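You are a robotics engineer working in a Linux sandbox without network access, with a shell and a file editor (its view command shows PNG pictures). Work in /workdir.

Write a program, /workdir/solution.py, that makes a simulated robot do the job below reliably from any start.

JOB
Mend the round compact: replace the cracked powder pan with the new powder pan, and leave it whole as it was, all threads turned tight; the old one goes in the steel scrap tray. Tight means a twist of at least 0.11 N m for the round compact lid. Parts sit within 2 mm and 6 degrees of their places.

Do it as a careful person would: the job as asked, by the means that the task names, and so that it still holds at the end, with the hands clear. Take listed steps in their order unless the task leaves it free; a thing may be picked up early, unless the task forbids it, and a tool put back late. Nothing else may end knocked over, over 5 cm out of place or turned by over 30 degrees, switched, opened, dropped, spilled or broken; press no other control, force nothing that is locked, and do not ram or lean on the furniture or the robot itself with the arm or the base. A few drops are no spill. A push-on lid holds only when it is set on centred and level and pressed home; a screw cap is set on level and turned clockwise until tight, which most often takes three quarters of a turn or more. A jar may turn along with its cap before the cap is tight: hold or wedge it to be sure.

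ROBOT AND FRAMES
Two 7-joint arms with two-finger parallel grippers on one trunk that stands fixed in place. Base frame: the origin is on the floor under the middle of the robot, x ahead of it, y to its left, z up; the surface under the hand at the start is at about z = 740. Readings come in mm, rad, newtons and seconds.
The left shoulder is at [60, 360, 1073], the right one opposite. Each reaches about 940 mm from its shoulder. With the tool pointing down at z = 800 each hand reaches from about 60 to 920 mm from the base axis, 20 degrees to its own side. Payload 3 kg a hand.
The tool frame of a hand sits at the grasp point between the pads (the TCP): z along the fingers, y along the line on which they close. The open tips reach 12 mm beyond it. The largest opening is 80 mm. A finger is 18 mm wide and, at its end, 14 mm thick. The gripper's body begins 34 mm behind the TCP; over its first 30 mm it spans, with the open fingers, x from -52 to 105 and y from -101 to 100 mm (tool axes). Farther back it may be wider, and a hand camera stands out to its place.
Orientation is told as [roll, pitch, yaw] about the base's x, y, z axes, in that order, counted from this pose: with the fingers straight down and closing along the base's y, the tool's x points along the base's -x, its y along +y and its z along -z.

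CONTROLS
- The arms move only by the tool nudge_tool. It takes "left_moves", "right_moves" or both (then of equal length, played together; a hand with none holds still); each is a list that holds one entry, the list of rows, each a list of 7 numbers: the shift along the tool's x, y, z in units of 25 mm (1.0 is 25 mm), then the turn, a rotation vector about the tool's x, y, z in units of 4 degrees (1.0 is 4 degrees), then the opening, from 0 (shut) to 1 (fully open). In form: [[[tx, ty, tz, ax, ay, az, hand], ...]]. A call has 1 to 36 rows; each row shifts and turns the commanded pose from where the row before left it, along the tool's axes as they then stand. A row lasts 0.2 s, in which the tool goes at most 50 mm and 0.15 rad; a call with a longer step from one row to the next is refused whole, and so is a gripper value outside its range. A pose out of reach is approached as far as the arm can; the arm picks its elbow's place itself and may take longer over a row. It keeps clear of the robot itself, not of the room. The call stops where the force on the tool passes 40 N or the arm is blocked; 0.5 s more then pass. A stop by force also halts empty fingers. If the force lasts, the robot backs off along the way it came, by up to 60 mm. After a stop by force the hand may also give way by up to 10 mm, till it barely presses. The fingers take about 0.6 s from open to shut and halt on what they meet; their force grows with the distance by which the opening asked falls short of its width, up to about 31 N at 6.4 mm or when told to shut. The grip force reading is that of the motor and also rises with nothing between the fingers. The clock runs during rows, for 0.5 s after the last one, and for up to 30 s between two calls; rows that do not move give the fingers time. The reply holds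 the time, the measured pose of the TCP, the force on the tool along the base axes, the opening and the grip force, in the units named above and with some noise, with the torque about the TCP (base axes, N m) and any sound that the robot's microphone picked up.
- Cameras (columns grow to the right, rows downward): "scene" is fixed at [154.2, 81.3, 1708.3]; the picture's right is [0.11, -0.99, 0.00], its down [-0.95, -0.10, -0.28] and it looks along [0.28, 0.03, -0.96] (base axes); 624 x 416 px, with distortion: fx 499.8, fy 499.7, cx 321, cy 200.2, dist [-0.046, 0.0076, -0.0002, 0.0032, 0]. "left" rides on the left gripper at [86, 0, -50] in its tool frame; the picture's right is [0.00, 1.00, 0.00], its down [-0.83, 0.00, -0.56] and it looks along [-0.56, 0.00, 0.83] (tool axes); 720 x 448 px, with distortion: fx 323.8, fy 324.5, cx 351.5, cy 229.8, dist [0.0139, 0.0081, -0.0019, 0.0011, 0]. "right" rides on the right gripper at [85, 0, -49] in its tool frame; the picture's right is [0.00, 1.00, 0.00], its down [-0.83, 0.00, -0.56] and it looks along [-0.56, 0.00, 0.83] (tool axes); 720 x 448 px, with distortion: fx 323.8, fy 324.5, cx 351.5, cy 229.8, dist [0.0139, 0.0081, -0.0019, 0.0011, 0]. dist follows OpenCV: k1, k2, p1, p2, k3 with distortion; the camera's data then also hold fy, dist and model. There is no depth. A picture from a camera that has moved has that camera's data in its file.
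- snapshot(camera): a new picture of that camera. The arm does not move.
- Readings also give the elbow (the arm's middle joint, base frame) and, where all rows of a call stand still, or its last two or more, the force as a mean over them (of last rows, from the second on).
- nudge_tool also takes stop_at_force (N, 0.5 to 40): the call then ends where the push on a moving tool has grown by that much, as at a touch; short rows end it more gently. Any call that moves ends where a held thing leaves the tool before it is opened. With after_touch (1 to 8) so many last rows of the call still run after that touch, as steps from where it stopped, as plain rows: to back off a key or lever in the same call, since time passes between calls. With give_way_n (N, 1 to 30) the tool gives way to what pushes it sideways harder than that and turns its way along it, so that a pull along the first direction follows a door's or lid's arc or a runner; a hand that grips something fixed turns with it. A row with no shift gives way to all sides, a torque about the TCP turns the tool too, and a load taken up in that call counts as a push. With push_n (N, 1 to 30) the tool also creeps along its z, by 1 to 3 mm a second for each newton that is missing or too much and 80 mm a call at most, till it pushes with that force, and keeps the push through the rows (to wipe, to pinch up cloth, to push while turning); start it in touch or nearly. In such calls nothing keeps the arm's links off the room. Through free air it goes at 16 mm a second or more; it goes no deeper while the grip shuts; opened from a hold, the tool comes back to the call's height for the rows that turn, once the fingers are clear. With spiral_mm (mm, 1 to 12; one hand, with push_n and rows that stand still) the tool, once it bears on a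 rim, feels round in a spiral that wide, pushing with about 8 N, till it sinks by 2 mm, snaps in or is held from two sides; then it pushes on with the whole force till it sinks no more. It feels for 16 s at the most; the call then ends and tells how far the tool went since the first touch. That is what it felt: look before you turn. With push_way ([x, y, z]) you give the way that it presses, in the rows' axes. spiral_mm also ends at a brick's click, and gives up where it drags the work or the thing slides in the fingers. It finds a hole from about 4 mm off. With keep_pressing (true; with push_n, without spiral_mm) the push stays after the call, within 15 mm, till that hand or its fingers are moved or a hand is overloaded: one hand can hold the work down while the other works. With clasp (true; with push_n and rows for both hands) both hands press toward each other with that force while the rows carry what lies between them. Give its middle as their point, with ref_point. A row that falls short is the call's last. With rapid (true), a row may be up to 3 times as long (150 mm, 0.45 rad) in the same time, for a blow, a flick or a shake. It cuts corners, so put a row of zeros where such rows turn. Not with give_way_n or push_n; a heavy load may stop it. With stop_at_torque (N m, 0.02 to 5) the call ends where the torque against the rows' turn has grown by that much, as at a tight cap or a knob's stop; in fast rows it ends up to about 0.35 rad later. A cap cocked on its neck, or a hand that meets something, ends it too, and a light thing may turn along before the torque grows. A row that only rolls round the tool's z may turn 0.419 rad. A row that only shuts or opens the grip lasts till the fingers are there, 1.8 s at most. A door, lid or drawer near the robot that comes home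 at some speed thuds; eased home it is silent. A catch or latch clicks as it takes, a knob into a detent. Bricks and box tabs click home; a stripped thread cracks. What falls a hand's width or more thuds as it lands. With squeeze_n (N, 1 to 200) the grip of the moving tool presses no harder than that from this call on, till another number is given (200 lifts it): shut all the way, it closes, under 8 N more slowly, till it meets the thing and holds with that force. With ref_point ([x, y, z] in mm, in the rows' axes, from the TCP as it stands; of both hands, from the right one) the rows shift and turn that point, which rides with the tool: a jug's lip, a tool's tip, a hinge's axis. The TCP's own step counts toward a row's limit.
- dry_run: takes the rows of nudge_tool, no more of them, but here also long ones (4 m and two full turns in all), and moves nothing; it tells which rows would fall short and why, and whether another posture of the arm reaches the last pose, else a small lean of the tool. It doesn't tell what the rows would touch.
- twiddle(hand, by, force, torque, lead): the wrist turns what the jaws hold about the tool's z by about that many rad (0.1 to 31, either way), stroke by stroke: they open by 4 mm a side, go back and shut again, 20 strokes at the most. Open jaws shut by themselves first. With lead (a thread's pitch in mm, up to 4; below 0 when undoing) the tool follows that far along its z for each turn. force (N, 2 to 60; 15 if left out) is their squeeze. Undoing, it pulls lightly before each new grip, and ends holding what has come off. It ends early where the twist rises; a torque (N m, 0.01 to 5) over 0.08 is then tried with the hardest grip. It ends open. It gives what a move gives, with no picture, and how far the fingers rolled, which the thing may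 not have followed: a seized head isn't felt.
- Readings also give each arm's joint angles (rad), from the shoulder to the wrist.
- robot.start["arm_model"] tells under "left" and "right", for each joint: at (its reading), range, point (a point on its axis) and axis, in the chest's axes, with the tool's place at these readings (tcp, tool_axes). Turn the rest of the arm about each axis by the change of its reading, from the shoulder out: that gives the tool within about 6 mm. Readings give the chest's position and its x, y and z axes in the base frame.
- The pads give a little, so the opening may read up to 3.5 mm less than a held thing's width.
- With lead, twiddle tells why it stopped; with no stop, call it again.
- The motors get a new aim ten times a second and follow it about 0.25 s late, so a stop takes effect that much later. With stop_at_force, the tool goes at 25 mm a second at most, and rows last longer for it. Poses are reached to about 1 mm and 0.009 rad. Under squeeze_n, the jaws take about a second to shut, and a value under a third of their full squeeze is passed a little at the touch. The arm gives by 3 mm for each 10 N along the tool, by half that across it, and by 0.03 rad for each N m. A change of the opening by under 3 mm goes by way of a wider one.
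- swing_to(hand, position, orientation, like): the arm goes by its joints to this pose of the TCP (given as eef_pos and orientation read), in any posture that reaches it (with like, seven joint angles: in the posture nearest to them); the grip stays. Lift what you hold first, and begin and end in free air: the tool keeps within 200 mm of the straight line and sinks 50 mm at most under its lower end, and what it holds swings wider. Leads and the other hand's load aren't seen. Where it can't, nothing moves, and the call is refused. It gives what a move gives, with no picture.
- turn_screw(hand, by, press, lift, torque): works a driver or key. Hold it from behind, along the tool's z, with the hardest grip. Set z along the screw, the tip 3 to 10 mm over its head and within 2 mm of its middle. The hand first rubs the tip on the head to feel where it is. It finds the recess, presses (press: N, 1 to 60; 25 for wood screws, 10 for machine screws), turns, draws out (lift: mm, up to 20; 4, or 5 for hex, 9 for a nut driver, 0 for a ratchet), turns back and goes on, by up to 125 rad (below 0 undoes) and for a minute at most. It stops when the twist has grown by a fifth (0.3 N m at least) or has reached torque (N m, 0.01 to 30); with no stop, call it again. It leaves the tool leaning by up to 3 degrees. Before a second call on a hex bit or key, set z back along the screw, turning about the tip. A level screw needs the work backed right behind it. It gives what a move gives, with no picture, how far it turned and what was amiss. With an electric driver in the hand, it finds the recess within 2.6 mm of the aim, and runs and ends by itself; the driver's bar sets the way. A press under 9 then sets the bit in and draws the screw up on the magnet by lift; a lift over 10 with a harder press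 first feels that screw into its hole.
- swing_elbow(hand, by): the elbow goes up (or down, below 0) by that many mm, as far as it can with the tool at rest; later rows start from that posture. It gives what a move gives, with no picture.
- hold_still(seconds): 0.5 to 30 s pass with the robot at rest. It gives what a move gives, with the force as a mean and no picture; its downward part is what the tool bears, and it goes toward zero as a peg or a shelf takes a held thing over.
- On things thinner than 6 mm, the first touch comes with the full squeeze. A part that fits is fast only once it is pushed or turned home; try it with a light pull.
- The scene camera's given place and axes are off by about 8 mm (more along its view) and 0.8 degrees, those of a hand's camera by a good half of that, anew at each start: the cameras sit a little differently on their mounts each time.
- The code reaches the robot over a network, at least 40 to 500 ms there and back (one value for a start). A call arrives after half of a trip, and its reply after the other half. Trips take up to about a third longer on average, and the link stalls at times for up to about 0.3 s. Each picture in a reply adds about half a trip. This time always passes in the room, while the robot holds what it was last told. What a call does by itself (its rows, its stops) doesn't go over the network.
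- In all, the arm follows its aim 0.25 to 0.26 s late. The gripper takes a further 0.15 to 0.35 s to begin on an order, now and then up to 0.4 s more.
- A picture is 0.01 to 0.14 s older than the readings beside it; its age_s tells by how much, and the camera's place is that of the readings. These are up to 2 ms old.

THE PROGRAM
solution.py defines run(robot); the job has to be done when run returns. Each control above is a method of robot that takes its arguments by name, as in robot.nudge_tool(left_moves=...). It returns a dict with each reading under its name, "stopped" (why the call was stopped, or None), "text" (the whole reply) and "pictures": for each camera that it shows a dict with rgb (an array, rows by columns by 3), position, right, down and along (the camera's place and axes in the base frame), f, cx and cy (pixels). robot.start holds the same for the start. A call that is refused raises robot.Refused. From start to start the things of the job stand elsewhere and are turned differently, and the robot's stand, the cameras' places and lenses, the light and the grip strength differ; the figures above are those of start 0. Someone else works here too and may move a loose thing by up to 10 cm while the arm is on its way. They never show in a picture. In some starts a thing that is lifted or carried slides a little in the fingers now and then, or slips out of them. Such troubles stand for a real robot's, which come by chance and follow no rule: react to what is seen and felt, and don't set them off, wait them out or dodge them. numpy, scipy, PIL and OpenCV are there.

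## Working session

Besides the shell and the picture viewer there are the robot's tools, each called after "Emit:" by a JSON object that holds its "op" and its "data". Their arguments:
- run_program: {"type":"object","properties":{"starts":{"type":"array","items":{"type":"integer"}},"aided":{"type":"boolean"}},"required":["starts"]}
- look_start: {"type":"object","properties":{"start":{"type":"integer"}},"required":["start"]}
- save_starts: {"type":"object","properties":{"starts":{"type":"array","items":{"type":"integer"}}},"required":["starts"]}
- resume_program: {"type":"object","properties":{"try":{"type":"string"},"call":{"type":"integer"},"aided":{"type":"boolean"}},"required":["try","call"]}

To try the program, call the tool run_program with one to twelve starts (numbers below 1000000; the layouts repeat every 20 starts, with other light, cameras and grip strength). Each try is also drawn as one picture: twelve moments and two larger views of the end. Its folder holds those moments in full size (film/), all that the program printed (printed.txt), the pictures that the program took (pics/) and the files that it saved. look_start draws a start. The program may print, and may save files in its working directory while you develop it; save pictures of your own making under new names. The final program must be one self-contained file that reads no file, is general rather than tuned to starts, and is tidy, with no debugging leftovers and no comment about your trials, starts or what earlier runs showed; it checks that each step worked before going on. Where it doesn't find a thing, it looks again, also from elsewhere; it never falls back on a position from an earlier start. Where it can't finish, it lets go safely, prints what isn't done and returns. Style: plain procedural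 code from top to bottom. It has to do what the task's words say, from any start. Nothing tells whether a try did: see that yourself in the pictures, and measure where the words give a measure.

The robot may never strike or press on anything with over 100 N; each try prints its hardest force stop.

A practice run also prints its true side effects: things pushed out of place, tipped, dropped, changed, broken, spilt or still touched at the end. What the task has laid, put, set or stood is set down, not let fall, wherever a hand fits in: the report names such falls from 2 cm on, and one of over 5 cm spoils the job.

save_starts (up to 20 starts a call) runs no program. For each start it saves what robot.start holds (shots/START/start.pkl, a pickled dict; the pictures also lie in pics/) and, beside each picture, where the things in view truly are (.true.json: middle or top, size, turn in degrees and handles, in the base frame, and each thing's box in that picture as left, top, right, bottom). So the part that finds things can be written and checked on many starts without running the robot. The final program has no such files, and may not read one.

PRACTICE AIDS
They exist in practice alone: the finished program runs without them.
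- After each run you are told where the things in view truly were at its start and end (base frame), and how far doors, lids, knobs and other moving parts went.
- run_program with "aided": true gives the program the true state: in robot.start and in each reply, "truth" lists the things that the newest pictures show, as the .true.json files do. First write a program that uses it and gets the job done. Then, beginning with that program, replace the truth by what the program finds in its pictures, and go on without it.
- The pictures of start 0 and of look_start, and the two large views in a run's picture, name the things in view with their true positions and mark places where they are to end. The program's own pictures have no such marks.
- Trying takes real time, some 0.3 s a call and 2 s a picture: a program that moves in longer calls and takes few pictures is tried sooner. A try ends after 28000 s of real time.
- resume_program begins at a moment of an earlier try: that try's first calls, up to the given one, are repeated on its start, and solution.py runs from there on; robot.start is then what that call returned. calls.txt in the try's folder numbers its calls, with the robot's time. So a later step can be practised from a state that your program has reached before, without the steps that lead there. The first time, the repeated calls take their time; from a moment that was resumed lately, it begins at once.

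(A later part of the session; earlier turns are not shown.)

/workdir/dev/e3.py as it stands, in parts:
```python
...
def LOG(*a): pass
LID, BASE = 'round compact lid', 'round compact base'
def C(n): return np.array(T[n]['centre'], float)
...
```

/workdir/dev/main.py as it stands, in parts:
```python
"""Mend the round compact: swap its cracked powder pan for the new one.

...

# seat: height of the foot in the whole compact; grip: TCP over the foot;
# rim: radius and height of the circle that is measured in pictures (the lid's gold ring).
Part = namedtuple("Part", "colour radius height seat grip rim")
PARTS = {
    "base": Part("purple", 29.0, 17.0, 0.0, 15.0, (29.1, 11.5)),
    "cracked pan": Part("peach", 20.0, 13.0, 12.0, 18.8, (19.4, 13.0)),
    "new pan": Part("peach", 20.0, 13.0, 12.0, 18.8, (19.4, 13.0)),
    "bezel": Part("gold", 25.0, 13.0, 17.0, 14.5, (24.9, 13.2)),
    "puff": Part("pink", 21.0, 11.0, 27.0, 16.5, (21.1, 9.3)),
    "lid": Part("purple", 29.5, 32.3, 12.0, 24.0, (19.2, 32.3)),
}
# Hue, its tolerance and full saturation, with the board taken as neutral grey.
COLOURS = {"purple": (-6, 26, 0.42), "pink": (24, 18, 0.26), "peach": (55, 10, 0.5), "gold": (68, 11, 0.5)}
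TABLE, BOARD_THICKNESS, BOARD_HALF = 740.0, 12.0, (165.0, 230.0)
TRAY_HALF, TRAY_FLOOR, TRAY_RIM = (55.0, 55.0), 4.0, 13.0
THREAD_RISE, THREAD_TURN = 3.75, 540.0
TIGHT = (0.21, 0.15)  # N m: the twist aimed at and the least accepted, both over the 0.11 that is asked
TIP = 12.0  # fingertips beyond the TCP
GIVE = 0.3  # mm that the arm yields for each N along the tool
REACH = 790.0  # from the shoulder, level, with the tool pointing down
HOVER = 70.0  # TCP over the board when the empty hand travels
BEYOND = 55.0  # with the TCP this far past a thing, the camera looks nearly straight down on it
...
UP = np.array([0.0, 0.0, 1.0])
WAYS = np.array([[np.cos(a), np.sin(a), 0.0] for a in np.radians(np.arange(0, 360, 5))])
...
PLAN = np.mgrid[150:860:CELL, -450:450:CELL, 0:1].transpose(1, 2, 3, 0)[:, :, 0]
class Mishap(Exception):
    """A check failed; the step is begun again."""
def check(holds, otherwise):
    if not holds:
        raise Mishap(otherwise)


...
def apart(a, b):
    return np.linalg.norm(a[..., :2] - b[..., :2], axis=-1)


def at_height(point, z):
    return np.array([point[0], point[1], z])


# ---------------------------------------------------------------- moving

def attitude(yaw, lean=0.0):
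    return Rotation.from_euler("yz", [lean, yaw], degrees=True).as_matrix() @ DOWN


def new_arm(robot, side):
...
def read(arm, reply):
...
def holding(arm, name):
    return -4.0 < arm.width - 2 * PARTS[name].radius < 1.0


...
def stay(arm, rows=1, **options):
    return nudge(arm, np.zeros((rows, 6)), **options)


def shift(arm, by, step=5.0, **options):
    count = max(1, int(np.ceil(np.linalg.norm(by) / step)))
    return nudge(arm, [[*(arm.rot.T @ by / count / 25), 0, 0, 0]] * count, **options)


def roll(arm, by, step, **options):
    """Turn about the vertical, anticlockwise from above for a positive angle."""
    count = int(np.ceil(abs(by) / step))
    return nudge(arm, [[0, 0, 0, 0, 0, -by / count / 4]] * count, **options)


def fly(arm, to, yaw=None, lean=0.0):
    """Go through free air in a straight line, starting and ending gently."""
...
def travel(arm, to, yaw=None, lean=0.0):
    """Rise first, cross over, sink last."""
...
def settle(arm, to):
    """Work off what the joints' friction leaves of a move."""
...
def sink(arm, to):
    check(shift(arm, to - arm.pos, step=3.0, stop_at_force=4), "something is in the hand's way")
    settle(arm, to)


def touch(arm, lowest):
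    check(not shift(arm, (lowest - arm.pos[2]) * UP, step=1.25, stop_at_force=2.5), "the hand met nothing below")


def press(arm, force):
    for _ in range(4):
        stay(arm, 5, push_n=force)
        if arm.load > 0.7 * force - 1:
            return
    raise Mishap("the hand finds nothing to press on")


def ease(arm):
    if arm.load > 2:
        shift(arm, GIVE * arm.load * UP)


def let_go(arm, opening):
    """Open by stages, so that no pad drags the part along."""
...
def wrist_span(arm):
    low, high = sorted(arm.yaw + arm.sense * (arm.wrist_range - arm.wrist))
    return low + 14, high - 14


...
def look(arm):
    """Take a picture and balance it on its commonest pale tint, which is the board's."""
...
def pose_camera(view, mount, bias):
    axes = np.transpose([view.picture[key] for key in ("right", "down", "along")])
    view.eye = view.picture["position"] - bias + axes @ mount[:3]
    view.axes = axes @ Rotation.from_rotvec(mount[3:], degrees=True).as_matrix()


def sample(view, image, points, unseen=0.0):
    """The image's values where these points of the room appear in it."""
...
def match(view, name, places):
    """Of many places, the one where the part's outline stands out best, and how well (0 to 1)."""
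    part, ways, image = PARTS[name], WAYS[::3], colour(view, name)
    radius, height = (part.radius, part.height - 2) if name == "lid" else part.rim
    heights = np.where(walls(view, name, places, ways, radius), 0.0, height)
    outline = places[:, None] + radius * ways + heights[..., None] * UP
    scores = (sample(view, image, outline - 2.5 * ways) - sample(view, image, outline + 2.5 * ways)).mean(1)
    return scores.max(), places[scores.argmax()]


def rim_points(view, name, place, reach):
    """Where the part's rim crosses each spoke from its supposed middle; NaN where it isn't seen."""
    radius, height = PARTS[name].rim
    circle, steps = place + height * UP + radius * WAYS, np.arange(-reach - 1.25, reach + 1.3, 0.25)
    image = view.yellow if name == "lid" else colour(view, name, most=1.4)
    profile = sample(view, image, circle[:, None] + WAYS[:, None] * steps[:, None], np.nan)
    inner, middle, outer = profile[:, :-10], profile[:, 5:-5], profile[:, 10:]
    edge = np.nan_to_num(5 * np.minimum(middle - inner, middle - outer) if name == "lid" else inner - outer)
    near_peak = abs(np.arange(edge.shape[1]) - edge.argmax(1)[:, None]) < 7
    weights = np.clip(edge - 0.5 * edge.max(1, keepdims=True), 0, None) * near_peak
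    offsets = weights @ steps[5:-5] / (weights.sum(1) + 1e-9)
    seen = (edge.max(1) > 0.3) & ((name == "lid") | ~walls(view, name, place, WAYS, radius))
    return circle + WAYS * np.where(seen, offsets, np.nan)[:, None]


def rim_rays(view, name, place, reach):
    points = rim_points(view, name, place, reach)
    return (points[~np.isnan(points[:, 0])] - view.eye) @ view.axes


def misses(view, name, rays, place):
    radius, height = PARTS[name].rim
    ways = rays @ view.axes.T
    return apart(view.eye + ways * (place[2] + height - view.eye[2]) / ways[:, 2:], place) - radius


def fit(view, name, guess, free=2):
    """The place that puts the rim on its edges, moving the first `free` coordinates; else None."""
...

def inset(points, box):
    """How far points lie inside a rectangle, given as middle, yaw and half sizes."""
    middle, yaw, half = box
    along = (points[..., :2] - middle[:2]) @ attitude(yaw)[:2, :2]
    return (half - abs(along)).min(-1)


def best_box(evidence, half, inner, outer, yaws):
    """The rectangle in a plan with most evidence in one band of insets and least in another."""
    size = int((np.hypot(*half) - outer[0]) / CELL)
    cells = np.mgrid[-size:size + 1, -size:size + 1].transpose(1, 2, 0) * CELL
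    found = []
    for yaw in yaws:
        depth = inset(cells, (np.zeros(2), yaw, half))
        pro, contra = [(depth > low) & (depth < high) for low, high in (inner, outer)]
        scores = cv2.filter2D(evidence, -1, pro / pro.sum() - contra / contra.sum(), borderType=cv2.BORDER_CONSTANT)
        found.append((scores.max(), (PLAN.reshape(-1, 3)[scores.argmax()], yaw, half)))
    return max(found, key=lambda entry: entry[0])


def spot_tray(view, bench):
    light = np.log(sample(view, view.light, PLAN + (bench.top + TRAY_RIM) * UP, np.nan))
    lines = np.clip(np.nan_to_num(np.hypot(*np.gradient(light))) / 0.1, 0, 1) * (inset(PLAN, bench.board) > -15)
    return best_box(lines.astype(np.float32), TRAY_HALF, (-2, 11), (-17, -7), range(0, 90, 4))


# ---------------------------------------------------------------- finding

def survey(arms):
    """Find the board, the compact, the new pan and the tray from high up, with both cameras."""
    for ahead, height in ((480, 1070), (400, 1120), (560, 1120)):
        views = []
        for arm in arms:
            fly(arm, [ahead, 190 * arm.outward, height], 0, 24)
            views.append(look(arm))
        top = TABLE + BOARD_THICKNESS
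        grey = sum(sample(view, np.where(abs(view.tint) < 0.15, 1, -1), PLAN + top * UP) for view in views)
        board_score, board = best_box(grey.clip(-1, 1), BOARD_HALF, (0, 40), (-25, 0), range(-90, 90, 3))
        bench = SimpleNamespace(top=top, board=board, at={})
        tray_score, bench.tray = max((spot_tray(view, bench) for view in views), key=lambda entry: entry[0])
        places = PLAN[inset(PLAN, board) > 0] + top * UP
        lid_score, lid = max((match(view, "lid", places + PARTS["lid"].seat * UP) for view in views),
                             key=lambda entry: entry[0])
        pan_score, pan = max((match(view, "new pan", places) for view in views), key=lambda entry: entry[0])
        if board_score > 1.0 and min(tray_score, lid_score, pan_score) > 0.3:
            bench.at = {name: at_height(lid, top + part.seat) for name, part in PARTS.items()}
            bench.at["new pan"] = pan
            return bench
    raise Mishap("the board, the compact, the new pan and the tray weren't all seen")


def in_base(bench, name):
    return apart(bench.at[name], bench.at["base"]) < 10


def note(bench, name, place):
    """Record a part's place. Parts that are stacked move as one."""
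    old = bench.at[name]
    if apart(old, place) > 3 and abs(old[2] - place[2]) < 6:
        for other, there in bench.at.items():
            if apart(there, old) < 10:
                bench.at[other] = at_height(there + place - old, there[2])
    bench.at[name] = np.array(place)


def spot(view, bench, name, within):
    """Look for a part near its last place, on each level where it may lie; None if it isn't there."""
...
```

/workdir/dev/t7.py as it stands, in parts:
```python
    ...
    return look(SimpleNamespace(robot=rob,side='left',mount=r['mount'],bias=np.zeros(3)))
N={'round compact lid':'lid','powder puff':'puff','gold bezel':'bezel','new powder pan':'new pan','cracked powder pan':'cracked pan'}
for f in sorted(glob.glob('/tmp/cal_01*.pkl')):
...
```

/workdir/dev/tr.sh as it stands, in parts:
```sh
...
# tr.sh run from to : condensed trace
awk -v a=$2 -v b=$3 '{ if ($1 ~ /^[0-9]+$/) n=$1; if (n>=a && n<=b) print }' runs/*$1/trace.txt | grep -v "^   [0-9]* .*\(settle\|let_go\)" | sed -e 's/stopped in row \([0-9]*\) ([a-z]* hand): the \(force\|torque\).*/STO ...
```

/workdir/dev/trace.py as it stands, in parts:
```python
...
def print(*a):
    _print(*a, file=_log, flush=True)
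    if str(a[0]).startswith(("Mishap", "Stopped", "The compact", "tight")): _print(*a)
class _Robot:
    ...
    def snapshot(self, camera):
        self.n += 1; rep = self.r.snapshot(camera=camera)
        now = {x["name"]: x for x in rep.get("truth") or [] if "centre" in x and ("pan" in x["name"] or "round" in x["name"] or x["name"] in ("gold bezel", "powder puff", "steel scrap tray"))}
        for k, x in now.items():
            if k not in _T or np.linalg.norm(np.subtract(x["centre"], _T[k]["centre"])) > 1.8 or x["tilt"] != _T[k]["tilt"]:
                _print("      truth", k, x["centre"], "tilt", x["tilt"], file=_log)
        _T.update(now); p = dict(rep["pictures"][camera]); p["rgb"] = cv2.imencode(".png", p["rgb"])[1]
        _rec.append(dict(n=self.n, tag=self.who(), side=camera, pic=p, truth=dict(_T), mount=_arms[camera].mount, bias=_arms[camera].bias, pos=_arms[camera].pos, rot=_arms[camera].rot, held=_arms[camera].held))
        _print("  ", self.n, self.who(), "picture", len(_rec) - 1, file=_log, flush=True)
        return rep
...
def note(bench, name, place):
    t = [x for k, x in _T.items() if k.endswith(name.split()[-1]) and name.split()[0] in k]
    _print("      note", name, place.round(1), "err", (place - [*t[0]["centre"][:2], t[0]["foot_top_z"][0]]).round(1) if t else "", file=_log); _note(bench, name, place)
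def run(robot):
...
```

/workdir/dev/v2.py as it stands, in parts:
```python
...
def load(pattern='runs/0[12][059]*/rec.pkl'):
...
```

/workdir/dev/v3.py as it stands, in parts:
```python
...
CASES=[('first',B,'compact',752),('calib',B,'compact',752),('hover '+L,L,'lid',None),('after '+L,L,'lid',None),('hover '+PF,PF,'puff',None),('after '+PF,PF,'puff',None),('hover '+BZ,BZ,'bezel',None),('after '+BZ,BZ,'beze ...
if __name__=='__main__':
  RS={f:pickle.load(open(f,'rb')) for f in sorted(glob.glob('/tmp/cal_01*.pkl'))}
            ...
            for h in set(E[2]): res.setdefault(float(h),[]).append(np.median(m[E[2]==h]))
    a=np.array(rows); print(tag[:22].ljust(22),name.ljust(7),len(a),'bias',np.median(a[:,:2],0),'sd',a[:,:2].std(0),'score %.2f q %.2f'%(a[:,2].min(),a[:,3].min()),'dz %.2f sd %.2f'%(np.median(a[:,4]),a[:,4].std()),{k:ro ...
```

View /workdir/pics/v.png

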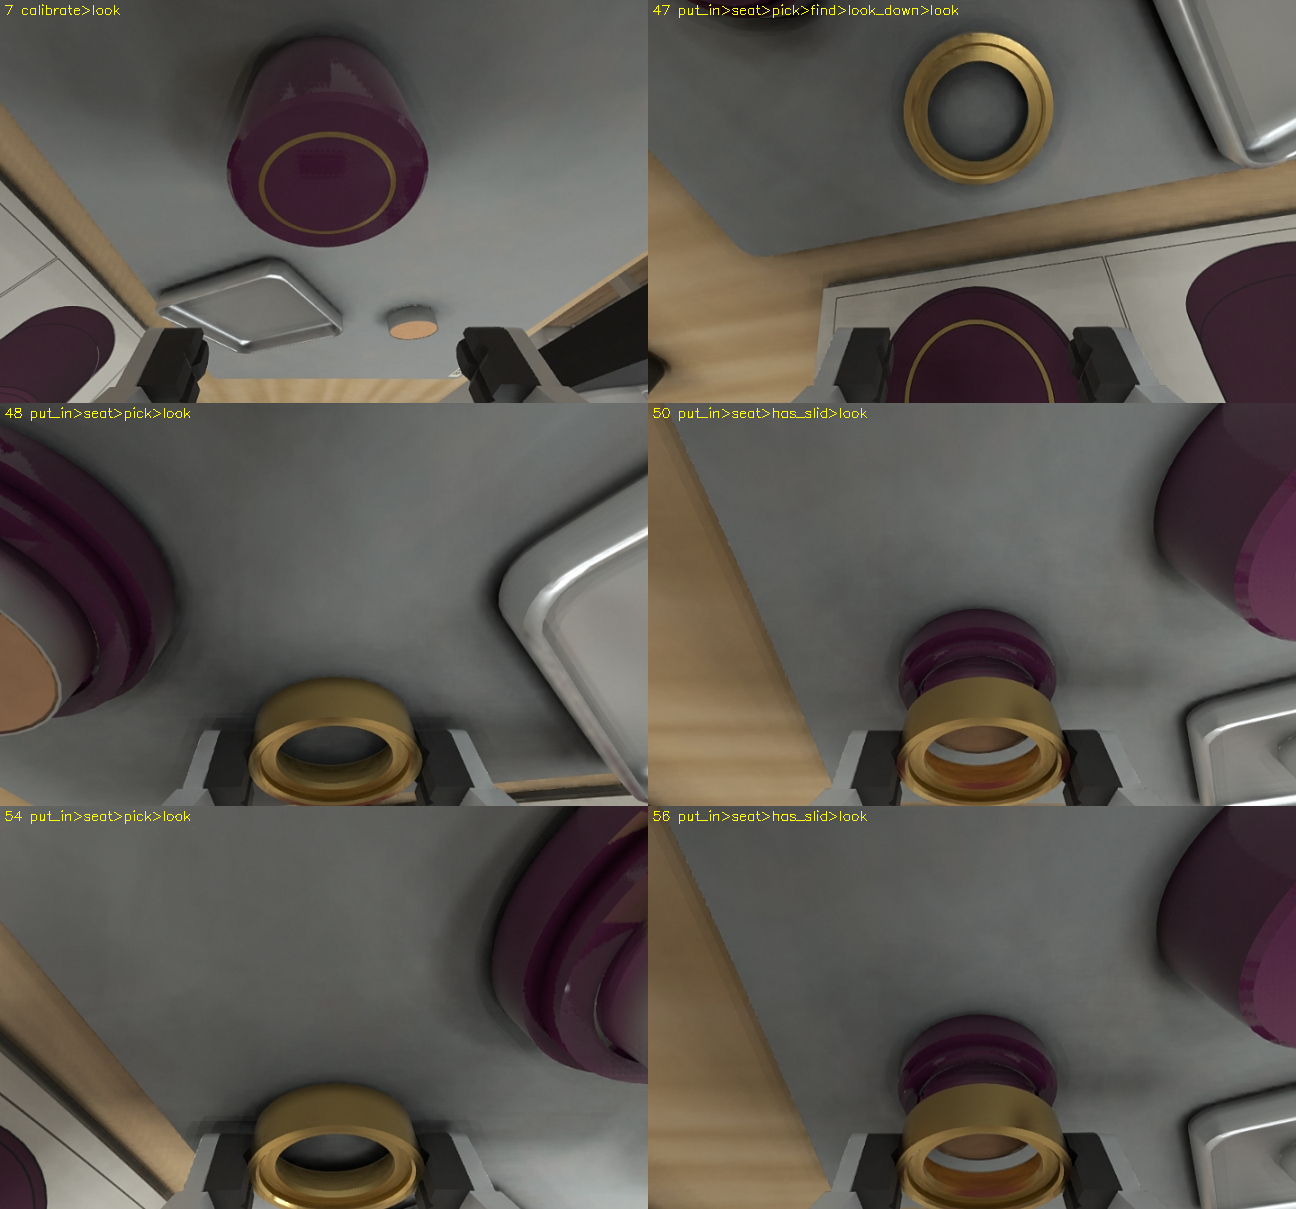

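```bash
cd /workdir; cp dev/main.py dev/main_v1.py; python3 - <<'E'
s=open('dev/main.py').read()
head=s[:s.index('# ---------------------------------------------------------------- finding')]
def rep(a,b,n=1):
    global head
    assert head.count(a)==n,(a,head.count(a))
    head=head.replace(a,b)
rep('''# seat: height of the foot in the whole compact; grip: TCP over the foot;
# rim: radius and height of the circle that is measured in pictures (the lid's gold ring).
Part = namedtuple("Part", "colour radius height seat grip rim")
PARTS = {
    "base": Part("purple", 29.0, 17.0, 0.0, 15.0, (29.1, 11.5)),
    "cracked pan": Part("peach", 20.0, 13.0, 12.0, 18.8, (19.4, 13.0)),
    "new pan": Part("peach", 20.0, 13.0, 12.0, 18.8, (19.4, 13.0)),
    "bezel": Part("gold", 25.0, 13.0, 17.0, 14.5, (24.9, 13.2)),
    "puff": Part("pink", 21.0, 11.0, 27.0, 16.5, (21.1, 9.3)),
    "lid": Part("purple", 29.5, 32.3, 12.0, 24.0, (19.2, 32.3)),
}''','''# seat: height of the foot in the whole compact; grip: TCP over the foot;
# rim: radius and height of the circle that is measured in pictures (the lid's gold ring);
# below: the part that it goes over; force: what it is pressed home with.
Part = namedtuple("Part", "colour radius height seat grip rim below force")
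PARTS = {
    "base": Part("purple", 29.0, 17.0, 0.0, 15.0, (29.1, 11.5), None, None),
    "cracked pan": Part("peach", 20.0, 13.0, 12.0, 18.8, (19.4, 13.0), "base", None),
    "new pan": Part("peach", 20.0, 13.0, 12.0, 18.8, (19.4, 13.0), "base", 6),
    "bezel": Part("gold", 25.0, 13.0, 17.0, 14.5, (24.9, 13.2), "new pan", 14),
    "puff": Part("pink", 21.0, 11.0, 27.0, 17.3, (21.1, 9.3), "bezel", 3),
    "lid": Part("purple", 29.5, 32.3, 12.0, 24.0, (19.2, 32.3), "puff", 6),
}''')
rep("HOVER = 70.0","HOVER = 85.0")
rep("shift(arm, GIVE * arm.load * UP)","shift(arm, (GIVE * arm.load + 1) * UP)")
rep('''    scores = (sample(view, image, outline - 2.5 * ways) - sample(view, image, outline + 2.5 * ways)).mean(1)
''','''    face = places[:, None] + radius * (0.85 if name == "bezel" else 0.45) * ways + height * UP
    inside, outside, filled = (sample(view, image, points).mean(1)
                               for points in (outline - 2.5 * ways, outline + 2.5 * ways, face))
    scores = (inside - outside) * np.sqrt(filled)
''')
rep('''def rim_points(view, name, place, reach):
    """Where the part's rim crosses each spoke from its supposed middle; NaN where it isn't seen."""''','''def rim_rays(view, name, place, reach):
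    """Lines of sight, in the camera's axes, to where the part's rim crosses spokes from its supposed middle."""''')
rep('''    return circle + WAYS * np.where(seen, offsets, np.nan)[:, None]


def rim_rays(view, name, place, reach):
    points = rim_points(view, name, place, reach)
    return (points[~np.isnan(points[:, 0])] - view.eye) @ view.axes
''','''    return ((circle + WAYS * offsets[:, None])[seen] - view.eye) @ view.axes
''')
rep('''def inset(points, box):''','''def is_cracked(view, place):
    """Whether dark lines cross the powder of the pan at this place."""
    rings = place + PARTS["new pan"].height * UP + np.arange(4, 16)[:, None, None] * WAYS
    light = sample(view, view.light, rings)
    return np.mean(light < 0.85 * np.median(light, axis=1, keepdims=True)) > 0.02


def inset(points, box):''')
tail='''# ---------------------------------------------------------------- finding

def in_base(bench, name):
    return apart(bench.at[name], bench.at["base"]) < 10


def note(bench, name, place):
    """Record a part's place. If it is at the height of its seat, the base and all in it are there too."""
    if abs(place[2] - bench.top - PARTS[name].seat) < 4:
        for other in [other for other in bench.at if in_base(bench, other)]:
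            bench.at[other] = at_height(place, bench.at[other][2])
    bench.at[name] = place


def search(view, bench, name, within):
    """Roughly where a part shows, within this distance of its last place; None if it doesn't."""
    last, hue = bench.at[name], COLOURS[PARTS[name].colour][0]
    places = PLAN[(apart(PLAN, last) < within) & (inset(PLAN, bench.board) > -20)]
    for other, there in bench.at.items():
        if abs(COLOURS[PARTS[other].colour][0] - hue) < 20 and apart(there, last) > 35:
            places = places[apart(places, there) > 25]
    if not len(places):
        return None
    score, guess = best(match(view, name, places + (bench.top + z) * UP) for z in range(0, 31, 6))
    return guess if score > 0.35 else None


def measure(view, bench, name, guess):
    """The exact place of a part that lies level on the board, in the tray or in its seat; else None."""
    place = None if guess is None else fit(view, name, guess, free=3)
    if place is None:
        return None
    seat = bench.top + PARTS[name].seat
    levels = (bench.top + (TRAY_FLOOR if inset(place, bench.tray) > 0 else 0),
              np.clip(place[2], seat, seat + (THREAD_RISE if name == "lid" else 0)))
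    level = min(levels, key=lambda z: abs(z - place[2]))
    return fit(view, name, at_height(place, level)) if abs(level - place[2]) < 5.5 else None


def clear_yaw(arm, bench, name, place, room=18):
    """The smallest turn of the hand that leaves room for the fingers and keeps the arm within reach."""
    def cost(yaw):
        frame = attitude(yaw)
        spread = np.outer([-1, 1], PARTS[name].radius + np.array([15, 25, 35])).ravel()
        fingers = place + spread[:, None] * frame[:, 1]
        gaps = [apart(fingers, there).min() - PARTS[other].radius for other, there in bench.at.items()
                if other != name and apart(there, place) > 10]
        gaps.append(abs(inset(fingers, bench.tray)).min() + 5)
        stretch = apart(place - BEYOND * frame[:, 0], arm.shoulder) - REACH
        return max(0, room - min(gaps)) + max(0, stretch) + abs(yaw) / 100
    return min(-arm.outward * np.arange(-30, 151, 15), key=cost)


def carrying_height(arm, bench):
    if not arm.held:
        return bench.top + HOVER
    return max(there[2] + PARTS[name].height for name, there in bench.at.items() if name != arm.held) + 8 + arm.offset[2]


def find(arm, bench, name):
    """Look at a part from right above it, searching the board if it is gone. True if it lies level."""
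    lookouts = [(bench.at[name], 0, 200), (bench.board[0], 0, 300), (bench.board[0], -90 * arm.outward, 300)]
    for _ in range(8):
        last = bench.at[name]
        yaw = clear_yaw(arm, bench, name, last)
        travel(arm, at_height(last - BEYOND * attitude(yaw)[:, 0], carrying_height(arm, bench)), yaw)
        view = bench.view = look(arm)
        place = measure(view, bench, name, search(view, bench, name, 12))
        if place is not None:
            seen = name if "pan" not in name else "cracked pan" if is_cracked(view, place) else "new pan"
            if seen == name:
                note(bench, name, place)
                return True
            bench.at[name], bench.at[seen] = bench.at[seen], place
            continue
        guess = search(view, bench, name, 140)
        if guess is not None and apart(guess, last) < 12:
            bench.at[name] = guess
            return False
        while guess is None and lookouts:
            over, yaw, height = lookouts.pop(0)
            travel(arm, at_height(over, bench.top + height), yaw, 20)
            guess = search(look(arm), bench, name, 600)
        if guess is None:
            break
        bench.at[name] = guess
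    raise Mishap(f"the {name} wasn't found")


def find_tray(arm, bench):
    for over, height in ((bench.tray[0], 130), (bench.tray[0], 200), (bench.board[0], 300), (None, 130)):
        over = bench.tray[0] if over is None else over
        travel(arm, at_height(over, bench.top + height), 0, 10)
        score, tray = spot_tray(look(arm), bench)
        if score > 0.3:
            bench.tray = tray
            if apart(tray[0], over) < 30:
                return at_height(tray[0], bench.top + TRAY_FLOOR)
    raise Mishap("the scrap tray wasn't found")


def survey(arms, ahead, height):
    """Find the board, the compact, the new pan and the tray from high up, with both cameras."""
    views, top = [], TABLE + BOARD_THICKNESS
    for arm in arms:
        travel(arm, [ahead, 190 * arm.outward, height], 0, 24)
        views.append(look(arm))
    grey = sum(sample(view, np.where(abs(view.tint) < 0.15, 1, -1), PLAN + top * UP) for view in views)
    board_score, board = best_box(grey.clip(-1, 1), BOARD_HALF, (0, 40), (-25, 0), range(-90, 90, 3))
    check(board_score > 1.0, "the board wasn't seen")
    bench = SimpleNamespace(top=top, board=board, taken=[], snapped=False)
    places = PLAN[inset(PLAN, board) > 0] + top * UP
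    tray_score, bench.tray = best(spot_tray(view, bench) for view in views)
    lid_score, lid = best(match(view, "lid", places + PARTS["lid"].seat * UP) for view in views)
    pan_score, pan = best(match(view, "new pan", places) for view in views)
    check(min(tray_score, lid_score, pan_score) > 0.3, "the compact, the new pan and the tray weren't all seen")
    bench.at = {name: at_height(lid, top + part.seat) for name, part in PARTS.items()}
    bench.at["new pan"] = pan
    return bench


def calibrate(arm, bench):
    """Solve for how the camera sits on the hand, from views of the lid's ring; then feel the lid's height."""
    views, rays, tools = [], [], []
    for yaw, lean, ahead, aside, height in ((0, 0, 0, 0, 150), (0, 22, 0, 0, 100), (0, 0, 40, 35, 75),
                                            (90, 0, 0, -35, 75), (170, 0, 30, 0, 80), (90, -12, 30, 0, 85)):
        yaw *= -arm.outward
        travel(arm, at_height(bench.at["lid"] + attitude(yaw) @ [-ahead, aside, 0], bench.top + height), yaw, lean)
        view = look(arm)
        guess = search(view, bench, "lid", 40)
        place = None if guess is None else fit(view, "lid", guess, free=3)
        check(place is not None, "the compact wasn't where it had been")
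        if not views:
            note(bench, "lid", at_height(place, bench.at["lid"][2]))
        views.append(view)
        rays.append(rim_rays(view, "lid", place, 2))
        tools.append((np.c_[arm.rot, np.eye(3)[:, :2]], view.picture["position"] - arm.pos))
    # The camera's given place and the tool's reading differ by a small constant in the base frame.
    terms, offsets = (np.concatenate(column) for column in zip(*tools))
    bias = np.append(np.linalg.lstsq(terms, offsets, rcond=None)[0][3:], 0)

    def errors(unknown):
        for view in views:
            pose_camera(view, unknown[:6], bias)
        return [misses(view, "lid", ray, unknown[6:]) for view, ray in zip(views, rays)]

    solved = least_squares(lambda unknown: np.concatenate(errors(unknown)), np.r_[np.zeros(6), bench.at["lid"]],
                           loss="soft_l1", f_scale=0.2).x
    check(max(np.median(abs(error)) for error in errors(solved)) < 0.35, "the views of the compact don't agree")
    mount, lid = solved[:6], solved[6:]
    felt = feel_top(arm, "lid", lid, arm.yaw)
    check(abs(felt - lid[2]) < 4, "the lid wasn't felt where it was seen")
    arm.mount, arm.bias, bench.top = mount, bias + (lid[2] - felt) * UP, felt - PARTS["lid"].seat
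    bench.at = {name: at_height(there, bench.top) if name == "new pan" else
                at_height(lid, bench.top + PARTS[name].seat) for name, there in bench.at.items()}


# ---------------------------------------------------------------- handling

def feel_top(arm, name, place, yaw, doubt=6):
    """Stand the fingertips on a part's top; gives the height of its foot."""
    over = PARTS[name].height + TIP
    arm.opening = 34 if name == "bezel" else 26
    travel(arm, at_height(place, max(arm.pos[2], place[2] + over + 12)), yaw)
    sink(arm, at_height(place, min(arm.pos[2], place[2] + over + doubt)))
    touch(arm, place[2] + over - doubt)
    return arm.pos[2] - over


def pick(arm, bench, name, level):
    """Grip a part that has just been found, and lift it. One that lies askew is felt for first."""
    part, place = PARTS[name], bench.at[name]
    yaw = clear_yaw(arm, bench, name, place, 18 if level else 50)
    if not level:
        place = at_height(place, max(feel_top(arm, name, place, yaw, doubt=40) - 5, bench.top))
        fly(arm, arm.pos + 15 * UP)
    arm.opening = min(2 * part.radius + (16 if level else 26), 80)
    travel(arm, at_height(place, arm.pos[2]), yaw)
    settle(arm, at_height(place, arm.pos[2]))
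    if level:
        sink(arm, place + part.grip * UP)
    else:
        shift(arm, place + part.grip * UP - arm.pos, step=1.25, stop_at_force=2.5)
    before, arm.opening = arm.pos, 0.0
    if name == "bezel" and level and in_base(bench, name):
        # Barely shut, the tips slide down to the base's neck and hold the base while the bezel is pulled.
        stay(arm, squeeze_n=3)
        stay(arm, 10, push_n=14)
        stay(arm, 2, squeeze_n=200)
        shift(arm, (GIVE * arm.load + 3) * UP, step=2.5)
        place, bench.snapped = place + 2 * UP, False
    else:
        stay(arm, squeeze_n=200)
    check(holding(arm, name), f"the fingers closed to {arm.width:.0f} mm, which isn't the {name}")
    arm.held = name
    arm.offset = arm.rot.T @ ((place if level else at_height(place, bench.top)) - arm.pos) * [1, 0, 1]
    fly(arm, at_height(before, carrying_height(arm, bench)))


def carry(arm, bench, place, yaw):
    """Bring the held part over a place; gives the TCP's position for setting it there."""
    goal = place - attitude(yaw) @ arm.offset
    travel(arm, at_height(goal, carrying_height(arm, bench)), yaw)
    return goal


def release(arm, bench, height, spare=16):
    """Open, see that the part stayed between the pads, and rise."""
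    name = arm.held
    bench.at[name] = place = at_height(arm.pos + arm.rot @ arm.offset, height)
    for _ in range(3):
        let_go(arm, 2 * PARTS[name].radius + spare)
        _, seen = match(look(arm), name, place + np.outer(np.arange(-10, 11), arm.rot[:, 1]))
        if apart(seen, place) < spare / 2 - 1:
            break
        arm.opening = 0.0
        stay(arm)
    else:
        let_go(arm, 80)
    fly(arm, at_height(arm.pos, bench.top + HOVER))


def set_down(arm, bench, place, spare=16):
    """Lower the held part until it rests, and let go. Where it rests too soon, nothing is parked again."""
    goal = carry(arm, bench, place, clear_yaw(arm, bench, arm.held, place))
    if shift(arm, goal + 9 * UP - arm.pos, step=3.0, stop_at_force=4):
        touch(arm, place[2] + TIP - 3)
    if arm.pos[2] > goal[2] + 6:
        bench.taken.append(place)
    release(arm, bench, place[2], spare)


def park(arm, bench):
    """Set the held part down on a roomy place of the board near the base."""
    others = [there for name, there in bench.at.items() if name != arm.held]
    room = [apart(PLAN, there) - 30 for there in others + bench.taken]
    room += [-inset(PLAN, bench.tray), inset(PLAN, bench.board) + 10, REACH - apart(PLAN, arm.shoulder)]
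    worth = np.minimum(np.min(room, axis=0), 72) - 0.12 * apart(PLAN, bench.at["base"])
    set_down(arm, bench, at_height(PLAN.reshape(-1, 3)[worth.argmax()], bench.top))


def recover(arm, bench):
    """After a mishap: set down what is still held, open and rise."""
    name = arm.held
    if name and holding(arm, name):
        park(arm, bench)
    elif name:
        bench.at[name], arm.held = at_height(arm.pos, bench.top), None
    elif arm.opening == 0:
        let_go(arm, max(arm.width + 16, 26))
    fly(arm, at_height(arm.pos, max(arm.pos[2], bench.top + HOVER)), lean=arm.lean)


# ---------------------------------------------------------------- the steps of the job

def stand_on_lid(arm, bench, end):
    """Put the fingertips on the lid with the wrist at one end of its span; gives the turn that is free."""
    fly(arm, at_height(bench.at["lid"], arm.pos[2]))
    span = wrist_span(arm)
    feel_top(arm, "lid", bench.at["lid"], span[end])
    return span[1] - span[0]


def lid_rise(arm, bench):
    """With the fingertips on the lid: how far it stands over its closed height."""
    return arm.pos[2] - TIP - PARTS["lid"].height - bench.top - PARTS["lid"].seat


def unscrew(arm, bench):
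    turned = 0.0
    for _ in range(5):
        free, begun = stand_on_lid(arm, bench, 0), arm.yaw
        if lid_rise(arm, bench) < 0.6:
            press(arm, 28)
            roll(arm, 36, 6, push_n=28)
        roll(arm, begun + free - arm.yaw, 14, push_n=16)
        turned += arm.yaw - begun
        rise = lid_rise(arm, bench)
        print("unscrew", round(turned), round(rise, 1))
        ease(arm)
        check(find(arm, bench, "lid") and in_base(bench, "lid"), "the lid isn't level on the base")
        if turned > THREAD_TURN + 40 and rise > THREAD_RISE - 0.8:
            return
    raise Mishap("the lid doesn't come up")


def take_off(arm, bench, name):
    """See to it that a part lies level on the board, well clear of the base."""
    for _ in range(4):
        level = find(arm, bench, name)
        if level and apart(bench.at[name], bench.at["base"]) > 72:
            return
        if name == "lid" and level and in_base(bench, name):
            unscrew(arm, bench)
        pick(arm, bench, name, level)
        park(arm, bench)
    raise Mishap(f"the {name} doesn't come to lie on the board")


def scrap(arm, bench, name):
    for _ in range(4):
        middle = find_tray(arm, bench)
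        level = find(arm, bench, name)
        if level and inset(bench.at[name], bench.tray) > 22:
            return
        pick(arm, bench, name, level)
        set_down(arm, bench, middle, spare=10)
    raise Mishap(f"the {name} doesn't come to lie in the tray")


def sits_right(arm, bench, name):
    """Whether a part is in its seat: the pan by sight, the bezel by its snap, the puff by touch."""
    if not (find(arm, bench, name) and in_base(bench, name)):
        return False
    place = bench.at[name]
    if name == "new pan":
        base = fit(bench.view, "base", at_height(place, bench.top))
        print("centred", name, None if base is None else (place - base).round(1))
        return base is not None and apart(place, base) < 1.5
    if name == "puff":
        felt = feel_top(arm, name, place, arm.yaw)
        print("felt", name, round(felt - place[2], 1))
        return felt - place[2] < 1.0
    return name != "bezel" or bench.snapped


def seat(arm, bench, name):
    """Set a part over the one below it and press it home."""
    part, below = PARTS[name], PARTS[name].below
    check(find(arm, bench, name), f"the {name} doesn't lie level")
    pick(arm, bench, name, True)
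    check(find(arm, bench, below) and in_base(bench, below), f"the {below} isn't in its place")
    height = bench.top + part.seat + (THREAD_RISE if name == "lid" else 0)
    goal = carry(arm, bench, at_height(bench.at[below], height), arm.yaw)
    settle(arm, at_height(goal, arm.pos[2]))
    sink(arm, at_height(goal, bench.at[below][2] + PARTS[below].height + 3 + arm.offset[2]))
    arm.heard = ""
    touch(arm, goal[2] - 6)
    print("touched", name, (arm.pos - goal).round(1))
    press(arm, part.force)
    proud = arm.pos[2] - goal[2]
    print("pressed", name, (arm.pos - goal).round(1), arm.heard)
    if name == "bezel":
        bench.snapped = "snap" in arm.heard
    if proud > 1.5 and "snap" not in arm.heard:
        ease(arm)
        raise Mishap(f"the {name} stands {proud:.1f} mm too high")
    release(arm, bench, height)


def put_in(arm, bench, name):
    """Put a part in its seat; first the one below it, if that has been knocked out of place."""
    below = PARTS[name].below
    take_off(arm, bench, name)
    if below != "base" and not sits_right(arm, bench, below):
        put_in(arm, bench, below)
    seat(arm, bench, name)
    check(sits_right(arm, bench, name), f"the {name} doesn't sit right")


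def close(arm, bench, name):
    put_in(arm, bench, name)
    for _ in range(5):
        free = stand_on_lid(arm, bench, 1)
        lowest = arm.yaw - free
        press(arm, 16)
        runs_on = roll(arm, 90 - free, 9, push_n=16, stop_at_torque=0.07)
        print("screw", round(arm.yaw - lowest), round(lid_rise(arm, bench), 1))
        if not runs_on:
            for twist in TIGHT:
                press(arm, 30)
                rise = lid_rise(arm, bench)
                check(rise < 1.0, f"the lid jams {rise:.1f} mm too high")
                stopped = not roll(arm, -45, 1.5, push_n=30, stop_at_torque=twist)
                print("tight", twist, stopped, arm.twist, round(arm.yaw - lowest), round(rise, 1))
                if stopped:
                    ease(arm)
                    return
        ease(arm)
        check(sits_right(arm, bench, name), "the lid isn't level on the base")
    raise Mishap("the lid doesn't get tight")


def prepare(arms):
    """Look the place over, choose the nearer arm and calibrate its camera."""
    for ahead, height in ((480, 1070), (400, 1120), (560, 1120), (480, 1020)):
        try:
            bench = survey(arms, ahead, height)
            things = np.array([bench.at["base"], bench.at["new pan"], bench.tray[0]])
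            arm, idle = sorted(arms, key=lambda one: apart(things, one.shoulder).max())
            fly(idle, [380, 480 * idle.outward, 1070], 0)
            calibrate(arm, bench)
            return arm, bench
        except Mishap as trouble:
            print(f"Mishap: {trouble}.")
    raise Mishap("the things of the job weren't found")


def attempt(arm, bench, step, name):
    for left in range(5, -1, -1):
        try:
            return step(arm, bench, name)
        except (Mishap, arm.robot.Refused) as trouble:
            print(f"Mishap: {trouble}.")
            for _ in range(3):
                try:
                    recover(arm, bench)
                    break
                except (Mishap, arm.robot.Refused) as more:
                    print(f"Mishap: {more}.")
            check(left and not arm.held, trouble)


def run(robot):
    steps = [("take off the lid", take_off, "lid"),
             ("take out the puff", take_off, "puff"),
             ("take off the bezel", take_off, "bezel"),
             ("put the cracked pan in the tray", scrap, "cracked pan"),
             ("put in the new pan", put_in, "new pan"),
             ("snap on the bezel", put_in, "bezel"),
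             ("put in the puff", put_in, "puff"),
             ("screw the lid tight", close, "lid")]
    try:
        arm, bench = prepare([new_arm(robot, side) for side in ("left", "right")])
        while steps:
            attempt(arm, bench, *steps[0][1:])
            steps.pop(0)
        travel(arm, at_height(arm.pos, bench.top + 150))
        print("The compact is mended and the cracked pan is in the scrap tray.")
    except (Mishap, robot.Refused) as trouble:
        print(f"Stopped: {trouble}. Not done: {', '.join(step[0] for step in steps) or 'lifting the hand clear'}.")
'''
rep('''def at_height(point, z):
    return np.array([point[0], point[1], z])
''','''def at_height(point, z):
    return np.array([point[0], point[1], z])


def best(scored):
    return max(scored, key=lambda entry: entry[0])
''')
rep("    return max(found, key=lambda entry: entry[0])","    return best(found)")
open('dev/main.py','w').write(head+tail)
E
cat > dev/t8.py <<'E'
import sys,pickle,glob,collections,time
sys.path.insert(0,'dev')
from main import *
NAMES={'base':'round compact base','lid':'round compact lid','puff':'powder puff','bezel':'gold bezel','cracked pan':'cracked powder pan','new pan':'new powder pan'}
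def mkview(r):
    p=dict(r['pic']); p['rgb']=cv2.imdecode(p['rgb'],1)
    arm=SimpleNamespace(side='s',mount=r['mount'],bias=r['bias'],robot=SimpleNamespace(snapshot=lambda camera:{'pictures':{'s':p}}))
    return look(arm)
def foot(t): return np.array([*t['centre'][:2],t['foot_top_z'][0]])
def mkbench(r):
    T=r['truth']; b=SimpleNamespace(top=752.1,board=(np.array([500.,0,0]),0,(400,450)))
    t=T['steel scrap tray']; b.tray=(np.array(t['centre']),t['yaw'],TRAY_HALF)
    b.at={k:foot(T[v]) for k,v in NAMES.items() if v in T}
    return b
if __name__=='__main__':
  D=collections.defaultdict(list)
  for f in sorted(glob.glob(sys.argv[1])):
    R=pickle.load(open(f,'rb')); tr=open(f.replace('rec.pkl','trace.txt')).read().split('\n')
    for li,l in enumerate(tr):
        if 'look_down>look picture' not in l and 'find>look picture' not in l: continue
        if li+1>=len(tr) or 'note' not in tr[li+1]: continue
        i=int(l.split()[-1]); name=tr[li+1].split('note ')[1].split(' [')[0]; r=R[i]
        if not r['mount'].any() or NAMES[name] not in r['truth']: continue
        v=mkview(r); b=mkbench(r); t=r['truth'][NAMES[name]]; tp=foot(t)
        if apart(tp,r['pos'])>70: continue
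        g=search(v,b,name,12)
        sc=-1 if g is None else match(v,name,g[None])[0]
        fr=None if g is None else fit(v,name,g,3)
        p=measure(v,b,name,g)
        g2=search(v,b,name,140)
        cr=np.nan
        if 'pan' in name:
            rings = tp + 13 * UP + np.arange(4, 16)[:, None, None] * WAYS
            light = sample(v, v.light, rings); cr=np.mean(light < 0.85 * np.median(light, axis=1, keepdims=True))
        if p is None or t['tilt']>3 or apart(p,tp)>1.3 or g2 is None or apart(g2,tp)>6: print(f[5:16],i,name,'tilt',t['tilt'],'score %.2f'%sc,None if g is None else (g-tp).round(),None if fr is None else (fr-tp).round(1),None if p is None else (p-tp).round(1), None if g2 is None else (g2-tp).round())
        else: D[name,int(round(tp[2]/4)*4)].append([sc,fr[2]-tp[2],*(r['rot'].T@at_height(p-tp,0))[:2],cr])
  np.set_printoptions(precision=2,suppress=True,linewidth=200)
  for k,v in sorted(D.items()):
    v=np.array(v); print(k,len(v),'mean',v.mean(0),'min',v.min(0),'max',v.max(0))
E
time python3 dev/t8.py 'runs/02[69]_*/rec.pkl'
```

```text
029_start10 53 puff tilt 8 score 0.75 [-0.  0.  5.] [0.6 0.2 2.5] [0.8 0.2 2.1] [-0.  0.  5.]
029_start10 54 bezel tilt 0 score -1.00 None None None None
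029_start10 55 puff tilt 8 score 0.73 [-0.  0.  5.] [0.5 0.3 3. ] [0.8 0.2 2.1] [-0.  0.  5.]
029_start10 72 bezel tilt 0 score -1.00 None None None None
029_start11 17 lid tilt 33 score 0.54 [-4.  0. 16.] [-11.9  -0.7  35.5] None [-4.  0. 16.]
029_start11 22 lid tilt 33 score 0.58 [-1.  0. 10.] [-17.6   0.3  38.3] None [-1.  0. 10.]
029_start13 66 bezel tilt 0 score -1.00 None None None None
('base', 752) 26 mean [ 0.88 -0.08 -0.14 -0.11   nan] min [ 0.64 -0.65 -0.74 -0.56   nan] max [1.   0.77 0.46 0.41  nan]
('bezel', 752) 9 mean [ 0.91  0.06 -0.08 -0.18   nan] min [ 0.72 -2.25 -0.73 -0.61   nan] max [1.   0.74 0.63 0.41  nan]
('bezel', 768) 58 mean [ 0.92 -0.13 -0.13  0.1    nan] min [ 0.7  -2.1  -0.64 -0.63   nan] max [1.   0.66 0.58 0.78  nan]
('cracked pan', 756) 8 mean [ 0.99 -0.82 -0.12  0.01  0.21] min [ 0.97 -1.32 -0.55 -0.44  0.19] max [ 1.   -0.17  0.34  0.68  0.21]
('cracked pan', 764) 16 mean [ 1.   -0.64 -0.06  0.26  0.2 ] min [ 0.98 -1.52 -0.56 -0.35  0.18] max [1.   0.22 0.26 0.74 0.21]
('lid', 752) 12 mean [ 0.9  -0.02 -0.12  0.25   nan] min [ 0.7  -0.34 -0.72 -0.06   nan] max [1.   0.4  0.39 0.59  nan]
('lid', 764) 26 mean [ 0.92  0.11 -0.16 -0.09   nan] min [ 0.74 -0.23 -0.51 -0.61   nan] max [1.   0.66 0.56 0.63  nan]
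('lid', 768) 32 mean [ 0.9   0.09 -0.02 -0.01   nan] min [ 0.73 -0.45 -0.87 -0.7    nan] max [1.   0.76 0.79 0.56  nan]
('new pan', 752) 10 mean [ 0.98 -0.71 -0.13 -0.03  0.  ] min [ 0.88 -1.58 -0.73 -0.52  0.  ] max [ 1.   -0.09  0.5   0.66  0.  ]
('new pan', 764) 26 mean [ 1.   -0.77 -0.1  -0.    0.  ] min [ 0.99 -1.73 -0.63 -0.48  0.  ] max [1.   0.23 0.58 0.4  0.  ]
('puff', 752) 7 mean [ 0.83  0.07 -0.02  0.12   nan] min [ 0.8  -0.35 -0.9  -0.38   nan] max [0.86 0.67 0.55 0.89  nan]
('puff', 780) 51 mean [ 0.77  0.37 -0.01  0.01   nan] min [ 0.69 -0.49 -0.9  -0.65   nan] max [0.84 1.28 0.94 0.73  nan]
real	7m9.259s
user	8m20.152s
sys	1m31.121s
```

```bash
cd /workdir; sed -i 's/axis=1, keepdims=True)) > 0.02/axis=1, keepdims=True)) > 0.08/' dev/main.py; cat > dev/trace.py <<'E'


# ======== development trace
import pickle, sys as _sys, random as _random
DROP = 0.0
_log = open("trace.txt", "w"); _rec = []; _T = {}
_print = print
def print(*a):
    _print(*a, file=_log, flush=True)
    if str(a[0]).startswith(("Mishap", "Stopped", "The compact", "DROP")): _print(*a)
class _Robot:
    def __init__(self, robot):
        self.r = robot; self.start = robot.start; self.Refused = robot.Refused; self.n = 0; self.dropped = None
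        self.rng = _random.Random(str(robot.start["left_eef_pos"]) + str(DROP))
    def who(self):
        f = _sys._getframe(2); names = []
        while f and f.f_code.co_name not in ("attempt", "run"): names.append(f.f_code.co_name); f = f.f_back
        return ">".join(n for n in names[::-1] if n != "nudge")
    def nudge_tool(self, **k):
        side = "left" if "left_moves" in k else "right"; arm = _arms[side]; who = self.who()
        rows = k[side + "_moves"][0]
        if arm.held and who.endswith("travel>fly") and len(rows) > 3 and self.rng.random() < DROP:
            cut = self.rng.randrange(0, len(rows) - 2)
            rows = rows[:cut] + [r[:6] + [min(1, (arm.width + 12) / 80)] for r in rows[cut:cut + 3]]
            self.r.nudge_tool(**{side + "_moves": [rows]}); self.n += 1; self.dropped = arm.held
            k = {side + "_moves": [[[0] * 7]]}
        self.n += 1; rep = self.r.nudge_tool(**k); self.last = rep
        if arm.held and not self.dropped and rep[side + "_gripper_width"] < 30: self.dropped = arm.held
        extra = [l[:110] for l in rep["text"].split("\n") if not l.startswith(("left_", "right_", "chest", "time_s", "right joints", "left joints"))]
        _print("  ", self.n, who, rep["time_s"], rep[side + "_eef_pos"], round(np.degrees(rep[side + "_orientation"][2])), "F", rep[side + "_wrist_force"], "T", rep[side + "_ft_torque"][2], "w", rep[side + "_gripper_width"], rep[side + "_finger_force"], *extra, file=_log, flush=True)
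        return rep
    def snapshot(self, camera):
        self.n += 1; rep = self.r.snapshot(camera=camera); arm = _arms[camera]
        now = {x["name"]: x for x in rep.get("truth") or [] if "centre" in x and ("pan" in x["name"] or "round" in x["name"] or x["name"] in ("gold bezel", "powder puff", "steel scrap tray"))}
        for k, x in now.items():
            if k not in _T or np.linalg.norm(np.subtract(x["centre"], _T[k]["centre"])) > 1.8 or x["tilt"] != _T[k]["tilt"]:
                _print("      truth", k, x["centre"], "tilt", x["tilt"], file=_log)
            if self.dropped and _named(k, self.dropped):
                print("DROP", self.dropped, x["centre"], "tilt", x["tilt"], "call", self.n); self.dropped = None
            if arm.held and _named(k, arm.held):
                _print("      in hand", arm.held, (arm.rot.T @ (x["centre"] - arm.pos - PARTS[arm.held].height / 2 * UP) - arm.offset).round(), "tilt", x["tilt"], file=_log)
        _T.update(now); p = dict(rep["pictures"][camera]); p["rgb"] = cv2.imencode(".png", p["rgb"])[1]
        _rec.append(dict(n=self.n, tag=self.who(), side=camera, pic=p, truth=dict(_T), mount=arm.mount, bias=arm.bias, pos=arm.pos, rot=arm.rot, held=arm.held))
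        _print("  ", self.n, self.who(), "picture", len(_rec) - 1, file=_log, flush=True)
        return rep
def _named(k, name): return k.endswith(name.split()[-1]) and name.split()[0] in k
_arms = {}; _new_arm = new_arm; _note = note; _run = run
def new_arm(robot, side): _arms[side] = _new_arm(robot, side); return _arms[side]
def note(bench, name, place):
    t = [x for k, x in _T.items() if _named(k, name)]
    _print("      note", name, place.round(1), "err", (place - [*t[0]["centre"][:2], t[0]["foot_top_z"][0]]).round(1) if t else "", file=_log); _note(bench, name, place)
def run(robot):
    try: _run(_Robot(robot))
    finally: pickle.dump(_rec, open("rec.pkl", "wb"))
E
cat dev/main.py dev/trace.py > solution.py; python3 -m pyflakes solution.py 2>&1 | head; df -h /workdir | tail -1; du -sh runs
```

```text
python3.13: No module named pyflakes
/dev/vda        252G  3.1G   79G   4% /
1.3G	runs
```

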